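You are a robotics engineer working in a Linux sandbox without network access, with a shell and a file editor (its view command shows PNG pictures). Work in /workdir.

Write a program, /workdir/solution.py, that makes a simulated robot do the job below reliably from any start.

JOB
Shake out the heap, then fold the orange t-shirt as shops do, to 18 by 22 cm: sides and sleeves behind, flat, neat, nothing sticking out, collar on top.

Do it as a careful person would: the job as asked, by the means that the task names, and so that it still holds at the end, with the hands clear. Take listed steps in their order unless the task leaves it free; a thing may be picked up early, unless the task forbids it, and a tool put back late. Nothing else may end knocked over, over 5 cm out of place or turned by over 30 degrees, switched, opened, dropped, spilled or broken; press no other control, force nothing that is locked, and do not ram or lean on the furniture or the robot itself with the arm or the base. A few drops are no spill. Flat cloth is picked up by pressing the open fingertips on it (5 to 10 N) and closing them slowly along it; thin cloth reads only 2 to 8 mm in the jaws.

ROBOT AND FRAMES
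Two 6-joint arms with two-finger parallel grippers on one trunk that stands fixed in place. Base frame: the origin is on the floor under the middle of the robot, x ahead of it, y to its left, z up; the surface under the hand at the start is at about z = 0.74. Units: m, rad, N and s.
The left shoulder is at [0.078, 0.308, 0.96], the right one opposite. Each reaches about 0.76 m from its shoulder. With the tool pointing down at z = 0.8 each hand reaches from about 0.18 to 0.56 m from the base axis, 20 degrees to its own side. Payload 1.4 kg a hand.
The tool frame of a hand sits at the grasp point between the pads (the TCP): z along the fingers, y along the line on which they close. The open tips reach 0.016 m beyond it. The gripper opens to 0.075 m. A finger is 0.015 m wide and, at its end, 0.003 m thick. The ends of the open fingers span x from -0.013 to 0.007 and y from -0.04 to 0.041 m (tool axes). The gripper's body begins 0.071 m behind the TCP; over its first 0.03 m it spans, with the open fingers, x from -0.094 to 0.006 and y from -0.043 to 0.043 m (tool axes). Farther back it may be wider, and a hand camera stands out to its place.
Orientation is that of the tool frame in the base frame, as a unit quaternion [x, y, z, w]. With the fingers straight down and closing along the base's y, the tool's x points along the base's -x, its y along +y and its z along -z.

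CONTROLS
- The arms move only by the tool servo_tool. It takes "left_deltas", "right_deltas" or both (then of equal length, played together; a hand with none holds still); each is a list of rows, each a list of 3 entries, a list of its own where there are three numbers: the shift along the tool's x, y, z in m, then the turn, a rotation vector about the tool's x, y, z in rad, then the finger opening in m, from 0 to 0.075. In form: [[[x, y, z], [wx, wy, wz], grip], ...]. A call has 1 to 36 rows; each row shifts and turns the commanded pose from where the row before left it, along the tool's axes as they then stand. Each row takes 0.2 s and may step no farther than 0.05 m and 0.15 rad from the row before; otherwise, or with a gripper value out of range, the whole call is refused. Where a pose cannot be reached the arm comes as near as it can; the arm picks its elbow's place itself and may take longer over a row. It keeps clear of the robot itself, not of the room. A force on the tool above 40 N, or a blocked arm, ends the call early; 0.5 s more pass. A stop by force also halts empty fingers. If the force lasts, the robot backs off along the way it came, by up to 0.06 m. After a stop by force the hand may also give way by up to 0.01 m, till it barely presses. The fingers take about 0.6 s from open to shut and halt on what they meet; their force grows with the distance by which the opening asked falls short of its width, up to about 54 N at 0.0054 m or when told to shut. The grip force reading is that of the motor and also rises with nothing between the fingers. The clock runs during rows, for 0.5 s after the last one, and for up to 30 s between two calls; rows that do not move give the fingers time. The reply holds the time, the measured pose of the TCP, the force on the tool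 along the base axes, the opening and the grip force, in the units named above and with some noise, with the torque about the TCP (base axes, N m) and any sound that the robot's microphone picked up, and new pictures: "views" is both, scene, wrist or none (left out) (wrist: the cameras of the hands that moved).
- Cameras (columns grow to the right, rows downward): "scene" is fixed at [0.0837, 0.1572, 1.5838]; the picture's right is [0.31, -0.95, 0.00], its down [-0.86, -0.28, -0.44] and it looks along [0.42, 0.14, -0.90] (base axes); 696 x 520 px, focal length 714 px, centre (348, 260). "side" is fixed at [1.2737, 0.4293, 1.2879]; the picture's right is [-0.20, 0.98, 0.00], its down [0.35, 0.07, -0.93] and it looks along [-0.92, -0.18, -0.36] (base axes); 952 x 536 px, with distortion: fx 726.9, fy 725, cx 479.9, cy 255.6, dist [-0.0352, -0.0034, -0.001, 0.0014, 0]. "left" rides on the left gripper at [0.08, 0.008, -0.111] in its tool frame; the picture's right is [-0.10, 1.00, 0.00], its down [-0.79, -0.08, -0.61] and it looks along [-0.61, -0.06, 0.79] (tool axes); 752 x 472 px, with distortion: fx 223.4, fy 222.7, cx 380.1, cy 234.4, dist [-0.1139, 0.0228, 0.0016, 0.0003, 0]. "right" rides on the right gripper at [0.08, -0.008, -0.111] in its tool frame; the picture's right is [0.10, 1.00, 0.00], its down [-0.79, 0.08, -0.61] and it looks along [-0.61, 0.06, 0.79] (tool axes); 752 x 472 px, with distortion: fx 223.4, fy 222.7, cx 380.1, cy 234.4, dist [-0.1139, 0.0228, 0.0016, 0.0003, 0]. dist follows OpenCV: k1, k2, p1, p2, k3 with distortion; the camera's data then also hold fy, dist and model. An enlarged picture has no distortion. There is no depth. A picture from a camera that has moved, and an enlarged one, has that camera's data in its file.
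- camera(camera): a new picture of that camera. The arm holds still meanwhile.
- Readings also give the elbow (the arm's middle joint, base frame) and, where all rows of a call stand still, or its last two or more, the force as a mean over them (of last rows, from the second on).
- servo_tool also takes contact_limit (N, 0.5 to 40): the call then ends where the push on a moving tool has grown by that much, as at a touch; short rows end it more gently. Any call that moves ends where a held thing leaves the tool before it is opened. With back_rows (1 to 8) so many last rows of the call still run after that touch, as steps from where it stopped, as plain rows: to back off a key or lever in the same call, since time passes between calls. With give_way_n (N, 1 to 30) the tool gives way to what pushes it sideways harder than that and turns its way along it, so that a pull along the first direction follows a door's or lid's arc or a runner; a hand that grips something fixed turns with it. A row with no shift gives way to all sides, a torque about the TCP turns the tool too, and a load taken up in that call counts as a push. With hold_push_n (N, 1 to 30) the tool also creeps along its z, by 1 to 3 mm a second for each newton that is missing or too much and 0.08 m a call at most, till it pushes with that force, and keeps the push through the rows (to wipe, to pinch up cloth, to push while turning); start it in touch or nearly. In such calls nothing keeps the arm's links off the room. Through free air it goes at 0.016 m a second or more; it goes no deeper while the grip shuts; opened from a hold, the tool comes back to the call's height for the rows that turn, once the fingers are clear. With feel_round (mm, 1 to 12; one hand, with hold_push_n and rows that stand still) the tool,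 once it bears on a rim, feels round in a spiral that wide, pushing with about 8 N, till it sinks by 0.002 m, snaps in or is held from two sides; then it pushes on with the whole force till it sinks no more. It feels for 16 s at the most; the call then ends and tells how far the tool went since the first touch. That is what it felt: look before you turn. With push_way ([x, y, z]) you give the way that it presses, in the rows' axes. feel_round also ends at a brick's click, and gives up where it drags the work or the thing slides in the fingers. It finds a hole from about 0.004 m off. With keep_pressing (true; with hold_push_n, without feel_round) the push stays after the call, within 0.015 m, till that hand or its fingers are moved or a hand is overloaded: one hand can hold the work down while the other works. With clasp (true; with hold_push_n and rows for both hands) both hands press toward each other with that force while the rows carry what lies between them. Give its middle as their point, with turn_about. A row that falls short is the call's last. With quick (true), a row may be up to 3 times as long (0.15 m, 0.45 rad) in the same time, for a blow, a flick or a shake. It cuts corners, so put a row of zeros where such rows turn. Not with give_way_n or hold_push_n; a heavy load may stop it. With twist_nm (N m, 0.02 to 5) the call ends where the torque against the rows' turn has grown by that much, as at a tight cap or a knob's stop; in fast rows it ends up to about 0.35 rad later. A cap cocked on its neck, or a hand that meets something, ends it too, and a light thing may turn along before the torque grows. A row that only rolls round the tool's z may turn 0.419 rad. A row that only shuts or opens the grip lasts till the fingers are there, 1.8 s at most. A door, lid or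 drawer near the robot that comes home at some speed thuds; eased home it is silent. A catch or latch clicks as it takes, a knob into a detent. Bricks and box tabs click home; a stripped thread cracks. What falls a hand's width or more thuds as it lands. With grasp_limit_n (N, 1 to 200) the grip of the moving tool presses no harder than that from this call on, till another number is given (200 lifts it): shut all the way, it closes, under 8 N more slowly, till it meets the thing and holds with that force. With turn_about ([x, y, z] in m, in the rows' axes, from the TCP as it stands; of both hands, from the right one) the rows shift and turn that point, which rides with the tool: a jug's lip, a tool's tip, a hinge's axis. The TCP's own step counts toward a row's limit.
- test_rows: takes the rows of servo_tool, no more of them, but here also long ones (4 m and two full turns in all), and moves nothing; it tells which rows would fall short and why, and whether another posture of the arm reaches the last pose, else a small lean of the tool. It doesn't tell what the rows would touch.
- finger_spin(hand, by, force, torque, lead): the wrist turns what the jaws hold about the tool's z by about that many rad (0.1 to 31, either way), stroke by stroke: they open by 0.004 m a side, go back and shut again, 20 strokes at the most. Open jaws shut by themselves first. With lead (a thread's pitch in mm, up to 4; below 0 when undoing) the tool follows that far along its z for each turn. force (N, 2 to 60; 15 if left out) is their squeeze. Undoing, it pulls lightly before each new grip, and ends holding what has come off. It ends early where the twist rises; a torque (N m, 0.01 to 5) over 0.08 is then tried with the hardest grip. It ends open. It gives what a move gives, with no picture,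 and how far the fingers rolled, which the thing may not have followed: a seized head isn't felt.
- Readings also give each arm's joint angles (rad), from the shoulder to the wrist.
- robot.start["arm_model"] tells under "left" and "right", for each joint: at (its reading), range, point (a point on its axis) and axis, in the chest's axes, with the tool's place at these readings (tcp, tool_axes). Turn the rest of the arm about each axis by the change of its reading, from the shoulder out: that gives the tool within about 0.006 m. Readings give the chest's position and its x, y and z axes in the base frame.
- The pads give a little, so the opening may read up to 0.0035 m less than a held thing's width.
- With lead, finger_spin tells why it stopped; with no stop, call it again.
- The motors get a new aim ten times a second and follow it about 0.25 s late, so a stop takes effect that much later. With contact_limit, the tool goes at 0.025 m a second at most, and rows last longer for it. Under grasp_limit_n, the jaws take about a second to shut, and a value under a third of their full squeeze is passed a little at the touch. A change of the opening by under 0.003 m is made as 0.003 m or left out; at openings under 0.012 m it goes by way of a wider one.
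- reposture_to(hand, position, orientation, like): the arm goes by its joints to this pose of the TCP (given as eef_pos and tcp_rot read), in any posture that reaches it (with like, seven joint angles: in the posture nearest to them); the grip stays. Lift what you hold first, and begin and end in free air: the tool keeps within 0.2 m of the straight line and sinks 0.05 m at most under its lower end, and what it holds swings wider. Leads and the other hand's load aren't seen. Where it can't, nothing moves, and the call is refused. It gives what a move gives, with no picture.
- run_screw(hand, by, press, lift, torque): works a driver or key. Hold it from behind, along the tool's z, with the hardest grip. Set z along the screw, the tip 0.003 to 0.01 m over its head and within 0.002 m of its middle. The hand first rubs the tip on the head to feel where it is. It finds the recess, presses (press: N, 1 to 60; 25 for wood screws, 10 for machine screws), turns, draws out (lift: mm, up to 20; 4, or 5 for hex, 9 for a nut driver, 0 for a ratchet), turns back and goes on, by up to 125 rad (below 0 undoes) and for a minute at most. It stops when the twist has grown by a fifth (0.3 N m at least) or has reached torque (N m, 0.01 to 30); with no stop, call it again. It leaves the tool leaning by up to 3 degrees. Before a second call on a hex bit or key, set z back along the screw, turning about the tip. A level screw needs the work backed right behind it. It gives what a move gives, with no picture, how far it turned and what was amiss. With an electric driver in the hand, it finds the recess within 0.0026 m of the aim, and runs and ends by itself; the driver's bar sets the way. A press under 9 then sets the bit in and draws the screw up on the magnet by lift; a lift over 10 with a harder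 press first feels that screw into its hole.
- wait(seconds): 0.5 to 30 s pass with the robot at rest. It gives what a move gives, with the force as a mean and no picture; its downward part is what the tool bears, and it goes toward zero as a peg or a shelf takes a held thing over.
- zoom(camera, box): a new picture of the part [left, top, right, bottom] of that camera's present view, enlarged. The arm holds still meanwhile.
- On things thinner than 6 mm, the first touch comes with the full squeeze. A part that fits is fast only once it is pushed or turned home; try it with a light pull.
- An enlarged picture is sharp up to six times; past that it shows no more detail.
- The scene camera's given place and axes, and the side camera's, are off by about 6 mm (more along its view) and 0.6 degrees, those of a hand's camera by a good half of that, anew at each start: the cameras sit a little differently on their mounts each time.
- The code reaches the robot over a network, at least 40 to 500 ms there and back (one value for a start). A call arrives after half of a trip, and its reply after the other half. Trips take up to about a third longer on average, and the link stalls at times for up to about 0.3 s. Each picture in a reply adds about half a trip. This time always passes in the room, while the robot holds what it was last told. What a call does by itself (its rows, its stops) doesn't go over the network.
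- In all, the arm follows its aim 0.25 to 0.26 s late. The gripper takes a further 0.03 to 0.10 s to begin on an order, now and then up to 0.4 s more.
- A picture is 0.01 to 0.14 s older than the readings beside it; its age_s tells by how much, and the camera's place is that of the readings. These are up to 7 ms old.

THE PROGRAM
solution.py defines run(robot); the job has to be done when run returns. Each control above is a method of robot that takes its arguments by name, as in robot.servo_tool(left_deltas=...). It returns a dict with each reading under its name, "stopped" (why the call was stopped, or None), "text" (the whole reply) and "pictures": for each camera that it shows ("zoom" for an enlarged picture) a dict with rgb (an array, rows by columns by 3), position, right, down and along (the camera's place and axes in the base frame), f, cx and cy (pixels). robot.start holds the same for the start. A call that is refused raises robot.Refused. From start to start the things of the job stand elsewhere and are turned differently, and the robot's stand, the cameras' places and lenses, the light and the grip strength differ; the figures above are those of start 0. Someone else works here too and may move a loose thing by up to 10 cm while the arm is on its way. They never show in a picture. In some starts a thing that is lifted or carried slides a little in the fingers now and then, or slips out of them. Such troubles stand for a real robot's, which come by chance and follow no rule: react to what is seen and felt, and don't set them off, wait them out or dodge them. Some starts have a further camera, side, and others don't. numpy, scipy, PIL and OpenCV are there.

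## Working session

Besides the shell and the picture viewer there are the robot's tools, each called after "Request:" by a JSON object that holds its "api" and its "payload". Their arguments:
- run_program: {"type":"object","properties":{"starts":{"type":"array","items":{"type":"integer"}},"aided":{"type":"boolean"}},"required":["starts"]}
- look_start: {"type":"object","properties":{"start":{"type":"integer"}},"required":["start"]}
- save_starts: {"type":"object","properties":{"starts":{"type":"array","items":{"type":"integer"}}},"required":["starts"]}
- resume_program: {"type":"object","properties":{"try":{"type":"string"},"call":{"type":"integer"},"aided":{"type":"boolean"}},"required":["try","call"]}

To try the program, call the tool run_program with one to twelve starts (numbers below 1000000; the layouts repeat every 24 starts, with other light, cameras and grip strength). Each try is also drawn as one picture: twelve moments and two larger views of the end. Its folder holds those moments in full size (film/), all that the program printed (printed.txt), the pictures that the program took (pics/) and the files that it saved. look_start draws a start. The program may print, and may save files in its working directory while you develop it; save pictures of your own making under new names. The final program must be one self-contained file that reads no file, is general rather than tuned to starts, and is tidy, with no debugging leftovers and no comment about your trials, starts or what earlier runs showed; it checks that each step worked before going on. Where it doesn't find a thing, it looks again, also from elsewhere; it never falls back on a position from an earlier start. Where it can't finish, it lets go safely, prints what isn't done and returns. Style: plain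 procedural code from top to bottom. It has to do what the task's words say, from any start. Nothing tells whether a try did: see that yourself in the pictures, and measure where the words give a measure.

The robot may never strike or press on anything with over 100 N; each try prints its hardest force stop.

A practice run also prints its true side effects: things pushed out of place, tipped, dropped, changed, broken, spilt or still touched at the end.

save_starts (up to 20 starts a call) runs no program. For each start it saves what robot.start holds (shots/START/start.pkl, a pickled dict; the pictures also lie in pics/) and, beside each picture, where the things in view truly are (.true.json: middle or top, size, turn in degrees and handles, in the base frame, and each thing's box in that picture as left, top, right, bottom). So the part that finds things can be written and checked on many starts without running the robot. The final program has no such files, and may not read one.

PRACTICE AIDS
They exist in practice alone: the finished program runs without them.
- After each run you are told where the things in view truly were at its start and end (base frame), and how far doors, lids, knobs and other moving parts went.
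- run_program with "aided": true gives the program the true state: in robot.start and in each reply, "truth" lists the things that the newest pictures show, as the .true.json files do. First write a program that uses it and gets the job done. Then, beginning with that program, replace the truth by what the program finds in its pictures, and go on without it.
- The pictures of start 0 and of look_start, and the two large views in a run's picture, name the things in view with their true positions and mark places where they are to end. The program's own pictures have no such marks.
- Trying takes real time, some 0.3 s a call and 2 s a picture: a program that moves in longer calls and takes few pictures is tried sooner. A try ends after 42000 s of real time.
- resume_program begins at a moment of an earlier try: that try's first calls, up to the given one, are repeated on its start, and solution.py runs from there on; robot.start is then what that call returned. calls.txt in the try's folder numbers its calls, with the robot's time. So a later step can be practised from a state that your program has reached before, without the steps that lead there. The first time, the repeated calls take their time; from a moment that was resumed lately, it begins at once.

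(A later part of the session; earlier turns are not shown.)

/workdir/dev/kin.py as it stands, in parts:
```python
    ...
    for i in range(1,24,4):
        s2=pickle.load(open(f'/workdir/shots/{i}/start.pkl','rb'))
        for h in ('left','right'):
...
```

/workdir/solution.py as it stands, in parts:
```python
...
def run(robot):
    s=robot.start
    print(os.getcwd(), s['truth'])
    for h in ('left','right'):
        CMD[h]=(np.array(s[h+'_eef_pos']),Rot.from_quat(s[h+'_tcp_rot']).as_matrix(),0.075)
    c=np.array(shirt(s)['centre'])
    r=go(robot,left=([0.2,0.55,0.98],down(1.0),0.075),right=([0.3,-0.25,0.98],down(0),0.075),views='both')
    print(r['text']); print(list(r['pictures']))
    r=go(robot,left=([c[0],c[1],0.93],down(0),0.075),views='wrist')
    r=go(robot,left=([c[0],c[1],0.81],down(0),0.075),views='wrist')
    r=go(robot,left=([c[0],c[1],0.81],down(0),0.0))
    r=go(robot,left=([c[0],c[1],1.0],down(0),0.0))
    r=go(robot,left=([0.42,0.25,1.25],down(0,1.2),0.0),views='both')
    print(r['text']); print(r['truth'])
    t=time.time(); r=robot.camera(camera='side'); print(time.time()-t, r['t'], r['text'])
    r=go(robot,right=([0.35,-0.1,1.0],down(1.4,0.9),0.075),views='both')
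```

Request:
{"api": "run_program", "payload": {"starts": [0], "aided": true}}

```text
start 0: the program crashed; ended at 12 s after 7 calls; force stops 0; side effects: boat tee is still touched; picture: runs/004_start0/film.png
truly, at the start (base frame, m): orange t-shirt middle [0.417, 0.351, 0.772], its own corners (two of the hem, then the upper outer ends) [[0.496, 0.355, 0.741], [0.424, 0.346, 0.741], [0.368, 0.449, 0.741], [0.472, 0.274, 0.741]], the middle of its top edge [0.333, 0.373, 0.745], 20% lying open; red mailer left inner wall middle [0.34, -0.158, 0.741], turned to 0.0 degrees (shut 90.0, open 0.0); red mailer left wall top middle [0.34, -0.193, 0.741], turned to 0.0 degrees (shut 90.0, open 0.0); red mailer left outer wall middle [0.34, -0.229, 0.741], turned to -0.0 degrees (shut 90.0, open 0.0); red mailer left front ear middle [0.255, -0.241, 0.741], turned to -0.0 degrees (shut 90.0, open 0.0); red mailer left back ear middle [0.425, -0.241, 0.741], turned to 0.0 degrees (shut 90.0, open 0.0); red mailer left lid wing middle [0.511, -0.249, 0.741], turned to 0.0 degrees (shut 90.0, open 0.0); enamel basin middle [0.654, 0.015, 0.78], turned -88.0 degrees; red mailer front wall middle [0.254, -0.35, 0.741], turned to 0.0 degrees (shut 90.0, open 0.0)
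truly, at the end (base frame, m): orange t-shirt middle [0.463, 0.248, 1.15], its own corners (two of the hem, then the upper outer ends) [[0.509, 0.291, 1.142], [0.482, 0.245, 1.171], [0.415, 0.263, 0.97], [0.518, 0.288, 1.066]], the middle of its top edge [0.483, 0.26, 1.037], 10% lying open; red mailer left front ear middle [0.255, -0.241, 0.741], turned to -0.0 degrees (shut 90.0, open 0.0); red mailer left outer wall middle [0.34, -0.229, 0.741], turned to -0.0 degrees (shut 90.0, open 0.0); red mailer left wall top middle [0.34, -0.193, 0.741], turned to 0.0 degrees (shut 90.0, open 0.0); red mailer left inner wall middle [0.34, -0.158, 0.741], turned to 0.0 degrees (shut 90.0, open 0.0); red mailer middle [0.34, -0.35, 0.741], turned -90.0 degrees; red mailer front wall middle [0.254, -0.35, 0.741], turned to 0.0 degrees (shut 90.0, open 0.0); red mailer left back ear middle [0.425, -0.241, 0.741], turned to 0.0 degrees (shut 90.0, open 0.0); red mailer back wall middle [0.427, -0.35, 0.741], turned to -0.0 degrees (shut 90.0, open 0.0); red mailer left lid wing middle [0.511, -0.249, 0.741], turned to 0.0 degrees (shut 90.0, open 0.0); red mailer right front ear middle [0.255, -0.459, 0.741], turned to -0.0 degrees (shut 90.0, open 0.0); red mailer right outer wall middle [0.34, -0.471, 0.741], turned to -0.0 degrees (shut 90.0, open 0.0); red mailer lid middle [0.511, -0.35, 0.741], turned to -0.0 degrees (shut 90.0, open 0.0); red mailer right back ear middle [0.425, -0.459, 0.741], turned to 0.0 degrees (shut 90.0, open 0.0); red mailer right wall top middle [0.34, -0.507, 0.741], turned to 0.0 degrees (shut 90.0, open 0.0); red mailer right lid wing middle [0.511, -0.451, 0.741], turned to 0.0 degrees (shut 90.0, open 0.0)
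truly, parts that move: red mailer left inner wall turns from 90 (shut) to 0 (open) degrees: 0 at the start, 0 to 0 on the way, 0 at the end; red mailer left wall top turns from 90 (shut) to 0 (open) degrees: 0 at the start, 0 to 0 on the way, 0 at the end; red mailer left outer wall turns from 90 (shut) to 0 (open) degrees: -0 at the start, -0 to -0 on the way, -0 at the end; red mailer left front ear turns from 90 (shut) to 0 (open) degrees: -0 at the start, -0 to -0 on the way, -0 at the end; red mailer left back ear turns from 90 (shut) to 0 (open) degrees: 0 at the start, 0 to 0 on the way, 0 at the end; red mailer left lid wing turns from 90 (shut) to 0 (open) degrees: 0 at the start, 0 to 0 on the way, 0 at the end; red mailer front wall turns from 90 (shut) to 0 (open) degrees: 0 at the start, 0 to 0 on the way, 0 at the end; red mailer back wall turns from 90 (shut) to 0 (open) degrees: -0 at the start, -0 to -0 on the way, -0 at the end
: 'red mailer front wall', 'centre': [0.254, -0.35, 0.741], 'moves': 'turns', 'axis': [0.0, 1.0, 0.0], 'pivot': [0.286, -0.35, 0.741], 'now': 0.0, 'shut_open': [90.0, 0.0]}, {'name': 'red mailer left back ear', 'centre': [0.425, -0.241, 0.741], 'handles': [[0.421, -0.223, 0.741]], 'moves': 'turns', 'axis': [1.0, 0.0, 0.0], 'pivot': [0.427, -0.265, 0.741], 'now': 0.0, 'shut_open': [90.0, 0.0]}, {'name': 'red mailer back wall', 'centre': [0.427, -0.35, 0.741], 'moves': 'turns', 'axis': [0.0, -1.0, 0.0], 'pivot': [0.394, -0.35, 0.741], 'now': -0.0, 'shut_open': [90.0, 0.0]}, {'name': 'red mailer left lid wing', 'centre': [0.511, -0.249, 0.741], 'handles': [[0.522, -0.225, 0.741]], 'moves': 'turns', 'axis': [1.0, 0.0, 0.0], 'pivot': [0.51, -0.273, 0.741], 'now': 0.0, 'shut_open': [90.0, 0.0]}, {'name': 'red mailer right front ear',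 'centre': [0.255, -0.459, 0.741], 'handles': [[0.259, -0.477, 0.741]], 'moves': 'turns', 'axis': [-1.0, 0.0, 0.0], 'pivot': [0.253, -0.435, 0.741], 'now': -0.0, 'shut_open': [90.0, 0.0]}, {'name': 'red mailer right outer wall', 'centre': [0.34, -0.471, 0.741], 'moves': 'turns', 'axis': [-1.0, 0.0, 0.0], 'pivot': [0.34, -0.438, 0.741], 'now': -0.0, 'shut_open': [90.0, 0.0]}, {'name': 'red mailer lid', 'centre': [0.511, -0.35, 0.741], 'moves': 'turns', 'axis': [0.0, -1.0, 0.0], 'pivot': [0.459, -0.35, 0.741], 'now': -0.0, 'shut_open': [90.0, 0.0]}, {'name': 'red mailer right back ear', 'centre': [0.425, -0.459, 0.741], 'handles': [[0.421, -0.477, 0.741]], 'moves': 'turns', 'axis': [-1.0, 0.0, 0.0], 'pivot': [0.427, -0.435, 0.741], 'now': 0.0, 'shut_open': [90.0, 0.0]}, {'name': 'red mailer right wall top', 'centre': [0.34, -0.507, 0.741], 'moves': 'turns', 'axis': [-1.0, 0.0, 0.0], 'pivot': [0.34, -0.503, 0.741], 'now': 0.0, 'shut_open': [90.0, 0.0]}, {'name': 'red mailer right lid wing', 'centre': [0.511, -0.451, 0.741], 'handles': [[0.522, -0.475, 0.741]], 'moves': 'turns', 'axis': [-1.0, 0.0, 0.0], 'pivot': [0.51, -0.427, 0.741], 'now': 0.0, 'shut_open': [90.0, 0.0]}]
Traceback (most recent call last):
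  File "solution.py", line 41, in run
    t=time.time(); r=robot.camera(camera='side'); print(time.time()-t, r['t'], r['text'])
                                                                       ~^^^^^
KeyError: 't'
```

```bash
cd /workdir; ls -R runs/004_start0 | head -70; cat runs/004_start0/calls.txt | cut -c1-300; cut -c1-400 runs/004_start0/printed.txt
```

```text
runs/004_start0:
calls.txt
film
film.png
pics
printed.txt
solution.py

runs/004_start0/film:
00_0s.png
01_0s.png
02_2s.png
03_2s.png
04_2s.png
05_8s.png
06_8s.png
07_12s.png
08_12s.png
09_12s.png
10_12s.png
11_12s.png

runs/004_start0/pics:
000_left.json
000_left.png
000_right.json
000_right.png
000_scene.json
000_scene.png
000_side.json
000_side.png
001_left.json
001_left.png
001_right.json
001_right.png
001_scene.json
001_scene.png
002_left.json
002_left.png
003_left.json
003_left.png
007_left.json
007_left.png
007_scene.json
007_scene.png
008_side.json
008_side.png
1 2.2 s servo_tool
2 4.6 s servo_tool
3 5.9 s servo_tool
4 8.2 s servo_tool
5 9.8 s servo_tool
6 12.2 s servo_tool
7 12.4 s camera
/workdir/runs/004_start0 [{'name': 'orange t-shirt', 'centre': [0.417, 0.351, 0.772], 'corners': [[0.518, 0.3, 0.744], [0.369, 0.468, 0.748], [0.319, 0.395, 0.742], [0.488, 0.251, 0.744]], 'top_z': 0.851, 'own_corners': [[0.496, 0.355, 0.741], [0.424, 0.346, 0.741], [0.368, 0.449, 0.741], [0.472, 0.274, 0.741]], 'lies_open': 0.2, 'neck': [0.333, 0.373, 0.745]}, {'name': 'red mailer left inner wall
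rows 8 t 2.2 real 8.1 None
   left err [-0.0026 -0.002  -0.0008] [ 0.0027 -0.0008 -0.0101] [-0.4, -1.0, -0.3] 0.0751 0.0
   right err [-0.0006 -0.0007 -0.0002] [-0.008  0.    -0.   ] [-1.1, 0.1, -0.8] 0.0751 0.0
t: 2.2
left_eef_pos: [0.1974, 0.548, 0.9792]
left_tcp_rot: [-0.475, 0.88, 0.001, 0.001]
left_ft_force: [-0.4, -1.0, -0.3]
left_wrist_torque: [0.02, 0.05, -0.05]
left_width: 0.0751
left_finger_force: 0.0
left_joint angles: [-1.054, 0.209, 0.0, 1.597, 1.333, 1.571, -0.065]
left_elbow: [0.0969, 0.365, 1.2181]
right_eef_pos: [0.2994, -0.2507, 0.9798]
right_tcp_rot: [0.0, 1.0, -0.004, 0.0]
right_ft_force: [-1.1, 0.1, -0.8]
right_wrist_torque: [-0.05, -0.01, -0.06]
right_width: 0.0751
right_finger_force: 0.0
right_joint angles: [0.176, 0.059, 0.0, 1.765, 1.319, 1.578, 0.176]
right_elbow: [0.095, -0.294, 1.224]
left joints allow a turn about the tool's z of: [2.094, -2.269]
right joints allow a turn about the tool's z of: [1.92, -2.269]
chest position: [-0.0001, -0.0, 0.9599]
chest axes: [[1.0, 0.0, 0.0], [0.0, 1.0, 0.0], [0.0, 0.0, 1.0]]
['scene', 'right', 'left']
rows 8 t 4.6 real 7.1 None
   left err [ 0.0002 -0.0019  0.0017] [-0.004 -0.006  0.01 ] [0.0, 0.2, 0.0] 0.0751 0.1
rows 3 t 5.9 real 12.2 None
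   left err [ 0.0033 -0.0012  0.0051] [-0.004 -0.006  0.01 ] [-0.3, -0.6, 1.2] 0.0751 0.1
rows 1 t 8.2 real 38.4 None
   left err [ 0.0019 -0.0022  0.0024] [-0.004 -0.004 -0.   ] [0.1, 0.9, 0.1] 0.0055 53.5
rows 5 t 9.8 real 24.2 None
   left err [-0.0012 -0.0011 -0.0018] [-0.002 -0.012  0.004] [-2.1, -1.0, -1.8] 0.0052 53.8
rows 9 t 12.2 real 42.2 None
   left err [-0.0015  0.001  -0.0037] [-0.0022  0.0207 -0.0039] [1.1, 0.2, 2.5] 0.0052 53.9
t: 12.2
left_eef_pos: [0.4185, 0.251, 1.2463]
left_tcp_rot: [0.001, 0.831, -0.002, 0.556]
left_ft_force: [1.1, 0.2, 2.5]
left_wrist_torque: [-0.03, 0.09, 0.0]
left_width: 0.0052
left_finger_force: 53.9
left_joint angles: [0.215, -0.209, 0.0, 1.326, 0.855, 1.765, 0.084]
left_elbow: [0.026, 0.3069, 1.2179]
right_eef_pos: [0.2991, -0.2509, 0.9797]
right_tcp_rot: [0.0, 1.0, -0.004, 0.0]
right_ft_force: [1.1, 1.6, -0.3]
right_wrist_torque: [0.0, 0.05, 0.0]
right_width: 0.0751
right_finger_force: 0.1
right_joint angles: [0.176, 0.059, 0.0, 1.766, 1.319, 1.578, 0.176]
right_elbow: [0.095, -0.294, 1.224]
left joints allow a turn about the tool's z of: [2.094, -1.92]
chest position: [-0.0001, -0.0, 0.9599]
chest axes: [[1.0, 0.0, 0.0], [0.0, 1.0, 0.0], [0.0, 0.0, 1.0]]
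[{'name': 'orange t-shirt', 'centre': [0.466, 0.245, 1.15], 'corners': [[0.537, 0.295, 1.081], [0.491, 0.311, 1.179], [0.385, 0.235, 1.058], [0.507, 0.163, 1.075]], 'top_z': 1.279, 'own_corners': [[0.514, 0.287, 1.144], [0.484, 0.243, 1.172], [0.428, 0.25, 0.968], [0.532, 0.279, 1.067]], 'lies_open': 0.11, 'neck': [0.49, 0.248, 1.038]}, {'name': 'red mailer left front ear', 'centre': [0.255, -0.24
Traceback (most recent call last):
  File "solution.py", line 41, in run
    t=time.time(); r=robot.camera(camera='side'); print(time.time()-t, r['t'], r['text'])
                                                                       ~^^^^^
KeyError: 't'
```

View /workdir/runs/004_start0/film.png

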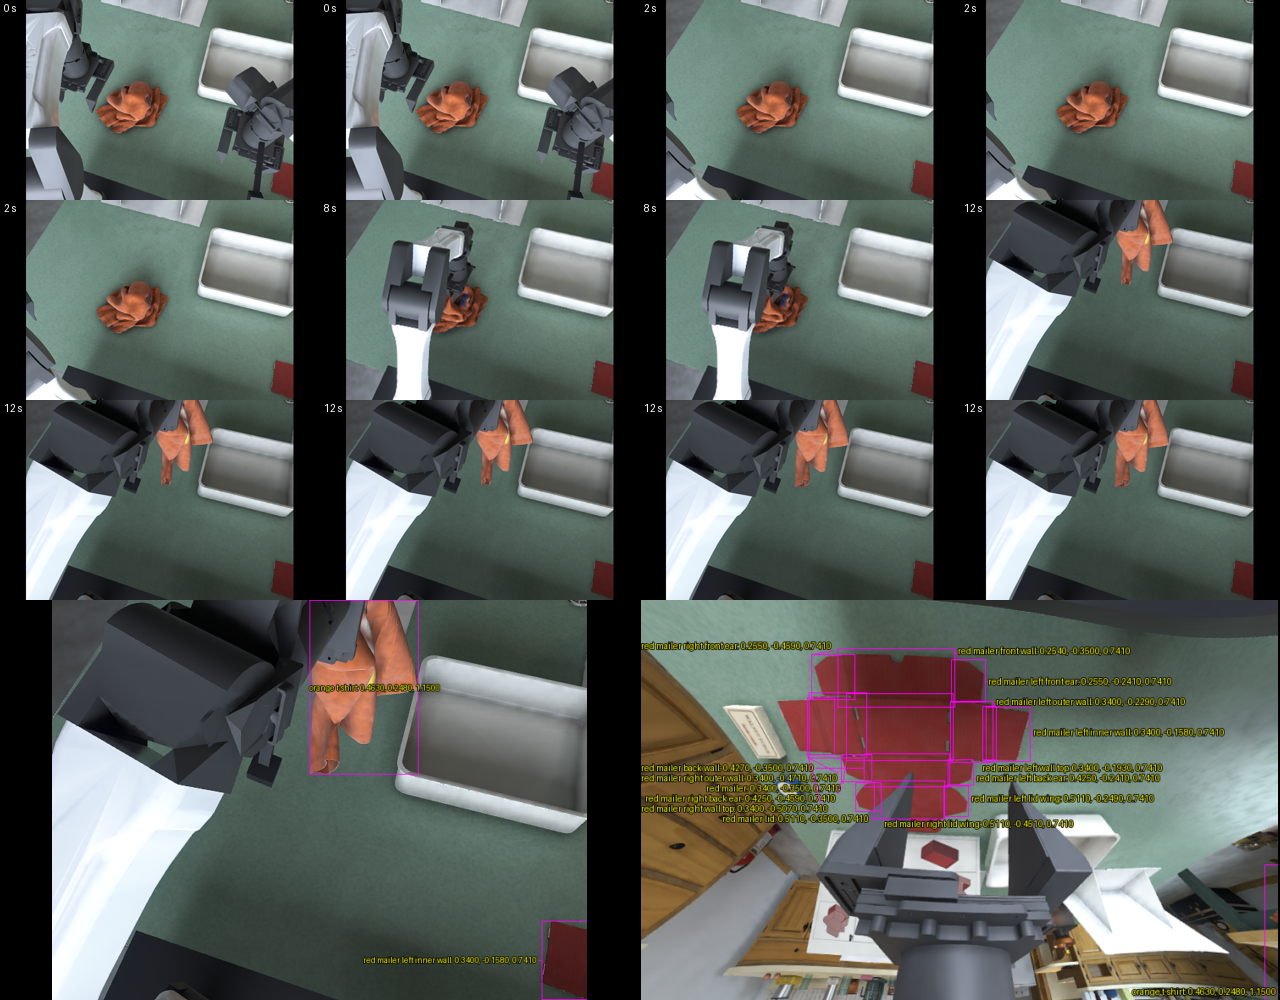

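```bash
cd /workdir; which gcc g++ cc clang tcc rustc go as ld make; python3 -c "import numba" ; python3 -c "import torch"; python3 -c "import skimage"; python3 -c "import matplotlib"; ls $(python3 -c "import numpy,os;print(os.path.dirname(os.path.dirname(numpy.__file__)))"); lscpu | head -20; python3 - <<'E'
import cv2,numpy as np
d='runs/004_start0/pics/'
a=[cv2.imread(d+n) for n in ('008_side.png','007_left.png','001_left.png','002_left.png')]
W=952;H=536
o=np.zeros((2*H,2*W,3),np.uint8)
for i,x in enumerate(a): o[i//2*H:i//2*H+x.shape[0],i%2*W:i%2*W+x.shape[1]]=x
cv2.imwrite('view/a.png',o)
E
```

```text
OpenGL
PIL
__pycache__
absl
absl_py-2.2.2.dist-info
etils
etils-1.12.0.dist-info
fsspec
fsspec-2024.12.0.dist-info
glfw
glfw-2.10.0.dist-info
importlib_resources
importlib_resources-6.4.4.dist-info
mujoco
mujoco-3.10.0.dist-info
mujoco.libs
numpy
numpy-2.3.5.dist-info
numpy.libs
pillow-12.3.0.dist-info
pillow.libs
pyopengl-3.1.10.dist-info
scipy
scipy-1.16.1.dist-info
scipy.libs
typing_extensions-4.15.0.dist-info
typing_extensions.py
zipp
zipp-3.21.0.dist-infowhich: no gcc in (/usr/local/sbin:/usr/local/bin:/usr/sbin:/usr/bin:/sbin:/bin)
which: no g++ in (/usr/local/sbin:/usr/local/bin:/usr/sbin:/usr/bin:/sbin:/bin)
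which: no cc in (/usr/local/sbin:/usr/local/bin:/usr/sbin:/usr/bin:/sbin:/bin)
which: no clang in (/usr/local/sbin:/usr/local/bin:/usr/sbin:/usr/bin:/sbin:/bin)
which: no tcc in (/usr/local/sbin:/usr/local/bin:/usr/sbin:/usr/bin:/sbin:/bin)
which: no rustc in (/usr/local/sbin:/usr/local/bin:/usr/sbin:/usr/bin:/sbin:/bin)
which: no go in (/usr/local/sbin:/usr/local/bin:/usr/sbin:/usr/bin:/sbin:/bin)
which: no as in (/usr/local/sbin:/usr/local/bin:/usr/sbin:/usr/bin:/sbin:/bin)
which: no ld in (/usr/local/sbin:/usr/local/bin:/usr/sbin:/usr/bin:/sbin:/bin)
which: no make in (/usr/local/sbin:/usr/local/bin:/usr/sbin:/usr/bin:/sbin:/bin)
Traceback (most recent call last):
  File "<string>", line 1, in <module>
    import numba
ModuleNotFoundError: No module named 'numba'
Traceback (most recent call last):
  File "<string>", line 1, in <module>
    import torch
ModuleNotFoundError: No module named 'torch'
Traceback (most recent call last):
  File "<string>", line 1, in <module>
    import skimage
ModuleNotFoundError: No module named 'skimage'
Traceback (most recent call last):
  File "<string>", line 1, in <module>
    import matplotlib
ModuleNotFoundError: No module named 'matplotlib'
bash: lscpu: command not found
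```

View /workdir/view/a.png

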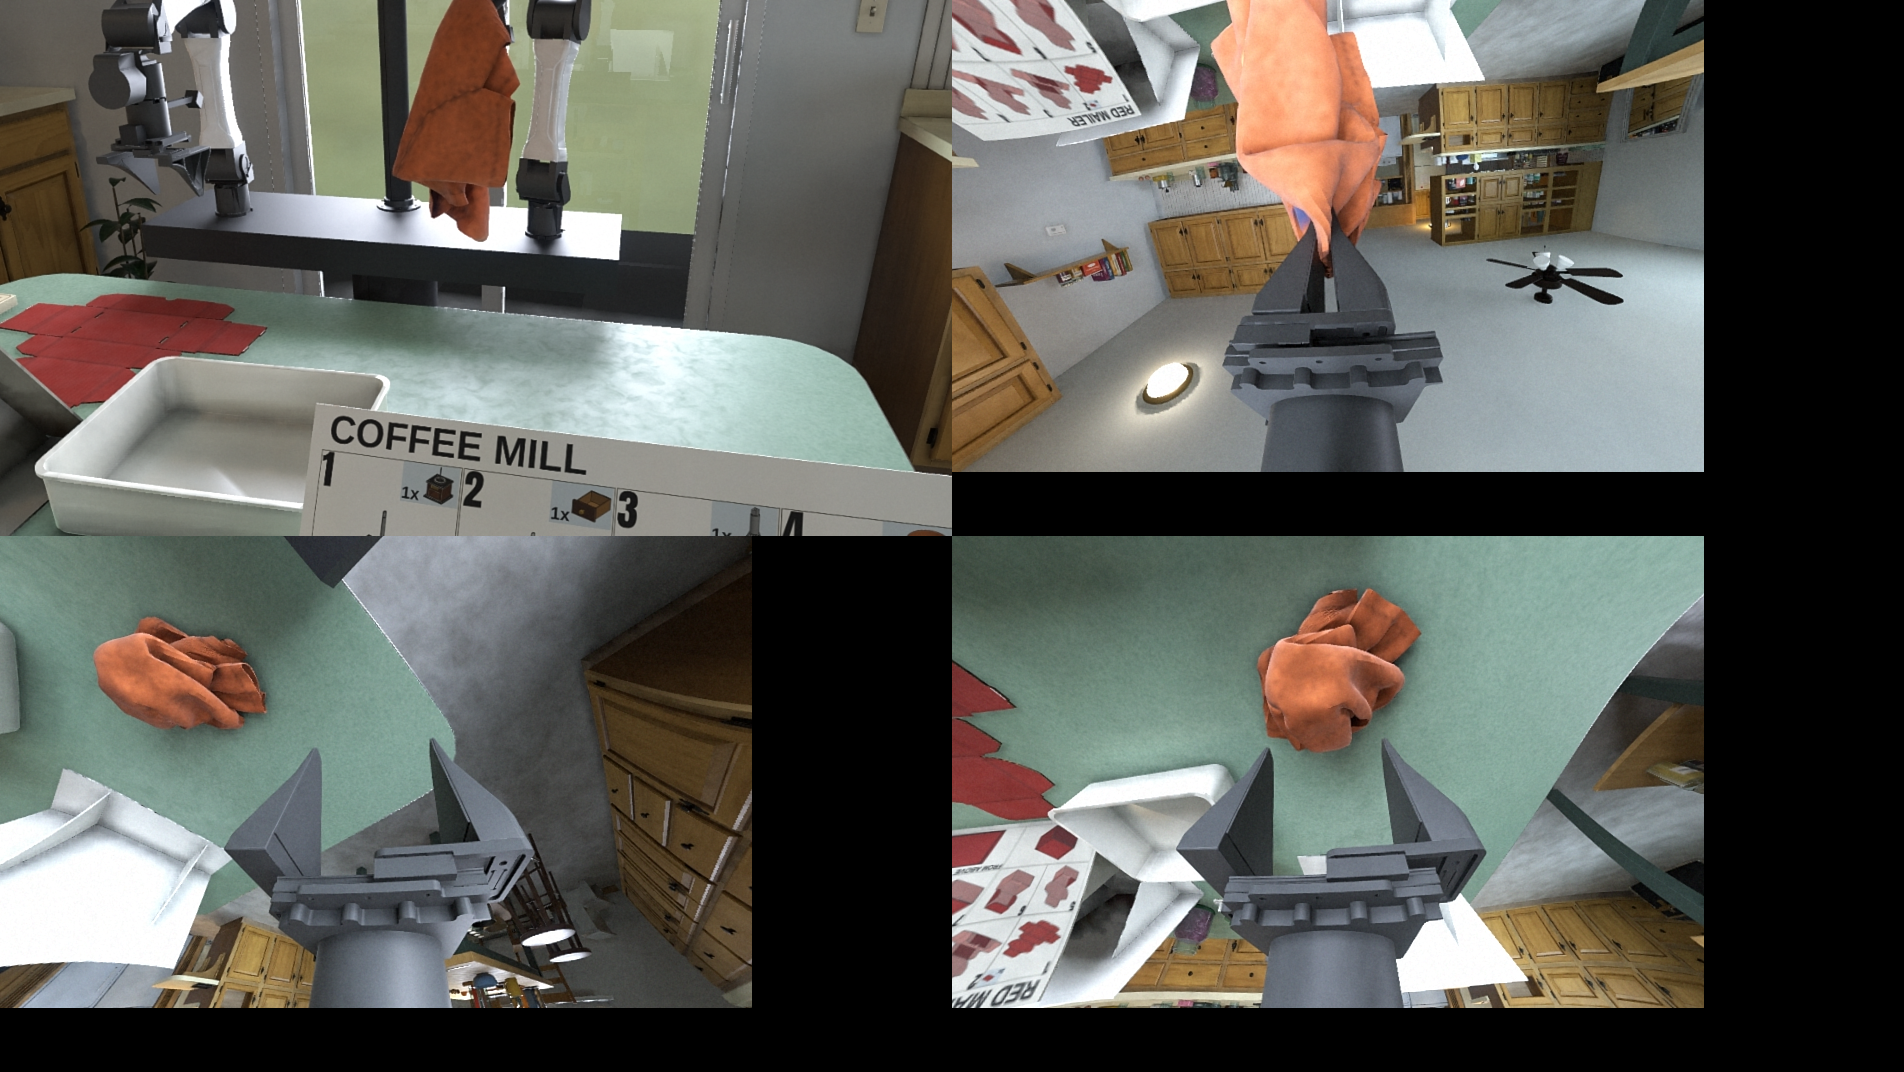

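```bash
cd /workdir/dev; cat > vis.py <<'E'
import numpy as np, cv2, json, pickle
def load(path):
    d=json.load(open(path+'.json')); d['rgb']=cv2.imread(path+'.png')[:,:,::-1].copy()
    for k in ('position','right','down','along'): d[k]=np.array(d[k])
    return d
def project(pic,P):
    d=np.asarray(P,float)-pic['position']
    z=d@pic['along']; zz=np.where(z>1e-3,z,1e-3); x=d@pic['right']/zz; y=d@pic['down']/zz
    r2=x*x+y*y; ok=(z>1e-3)&(r2<6)
    if 'dist' in pic and pic['dist'] is not None:
        k1,k2,p1,p2,k3=pic['dist']; s=1+k1*r2+k2*r2*r2+k3*r2**3
        x,y=x*s+2*p1*x*y+p2*(r2+2*x*x), y*s+p1*(r2+2*y*y)+2*p2*x*y
    uv=np.stack([pic['cx']+pic['f']*x,pic['cy']+pic.get('fy',pic['f'])*y],-1)
    uv[~ok]=-1e4
    return uv
X1,X0,Y1,Y0=0.9,0.0,0.8,-0.4
def top(pic,res=0.002,z=0.741):
    xs=np.arange(X1,X0,-res); ys=np.arange(Y1,Y0,-res)
    X,Y=np.meshgrid(xs,ys,indexing='ij')
    uv=project(pic,np.stack([X,Y,np.full_like(X,z)],-1)).astype(np.float32)-0.5
    return cv2.remap(pic['rgb'],uv[...,0],uv[...,1],cv2.INTER_LINEAR)
def px(p,res=0.002): return (int(round((Y1-p[1])/res)),int(round((X1-p[0])/res)))
def grid(im,res=0.002):
    im=im.copy()
    for x in np.arange(X0,X1,0.1):
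        for y in np.arange(Y0,Y1,0.1): cv2.circle(im,px((x,y),res),1,(255,255,0),-1)
        cv2.putText(im,f'{x:.1f}',(0,px((x,0),res)[1]),0,0.4,(255,255,0),1)
    for y in np.arange(Y0,Y1,0.1): cv2.putText(im,f'{y:.1f}',(px((0,y),res)[0]-10,10),0,0.4,(255,255,0),1)
    return im
def sheet(ims,cols,name,scale=1):
    H=max(i.shape[0] for i in ims);W=max(i.shape[1] for i in ims)
    rows=(len(ims)+cols-1)//cols
    o=np.zeros((rows*H,cols*W,3),np.uint8)
    for i,x in enumerate(ims): o[i//cols*H:i//cols*H+x.shape[0],i%cols*W:i%cols*W+x.shape[1]]=x
    if scale!=1: o=cv2.resize(o,None,fx=scale,fy=scale,interpolation=cv2.INTER_AREA)
    cv2.imwrite('/workdir/view/'+name,o[:,:,::-1])
E
python3 - <<'E'
from vis import *
ims=[]
for i in range(24):
    s=pickle.load(open(f'/workdir/shots/{i}/start.pkl','rb'))
    a=top(s['pictures']['scene']); b=top(s['pictures']['left'])
    m=a.sum(2)==0
    a[m]=(b[m]*0.6).astype(np.uint8)
    a=grid(a); cv2.putText(a,str(i),(30,45),0,1.2,(255,255,0),2)
    ims.append(a)
sheet(ims[:12],4,'a.png',0.8); sheet(ims[12:],4,'b.png',0.8)
E
```

```text
(no output)
```

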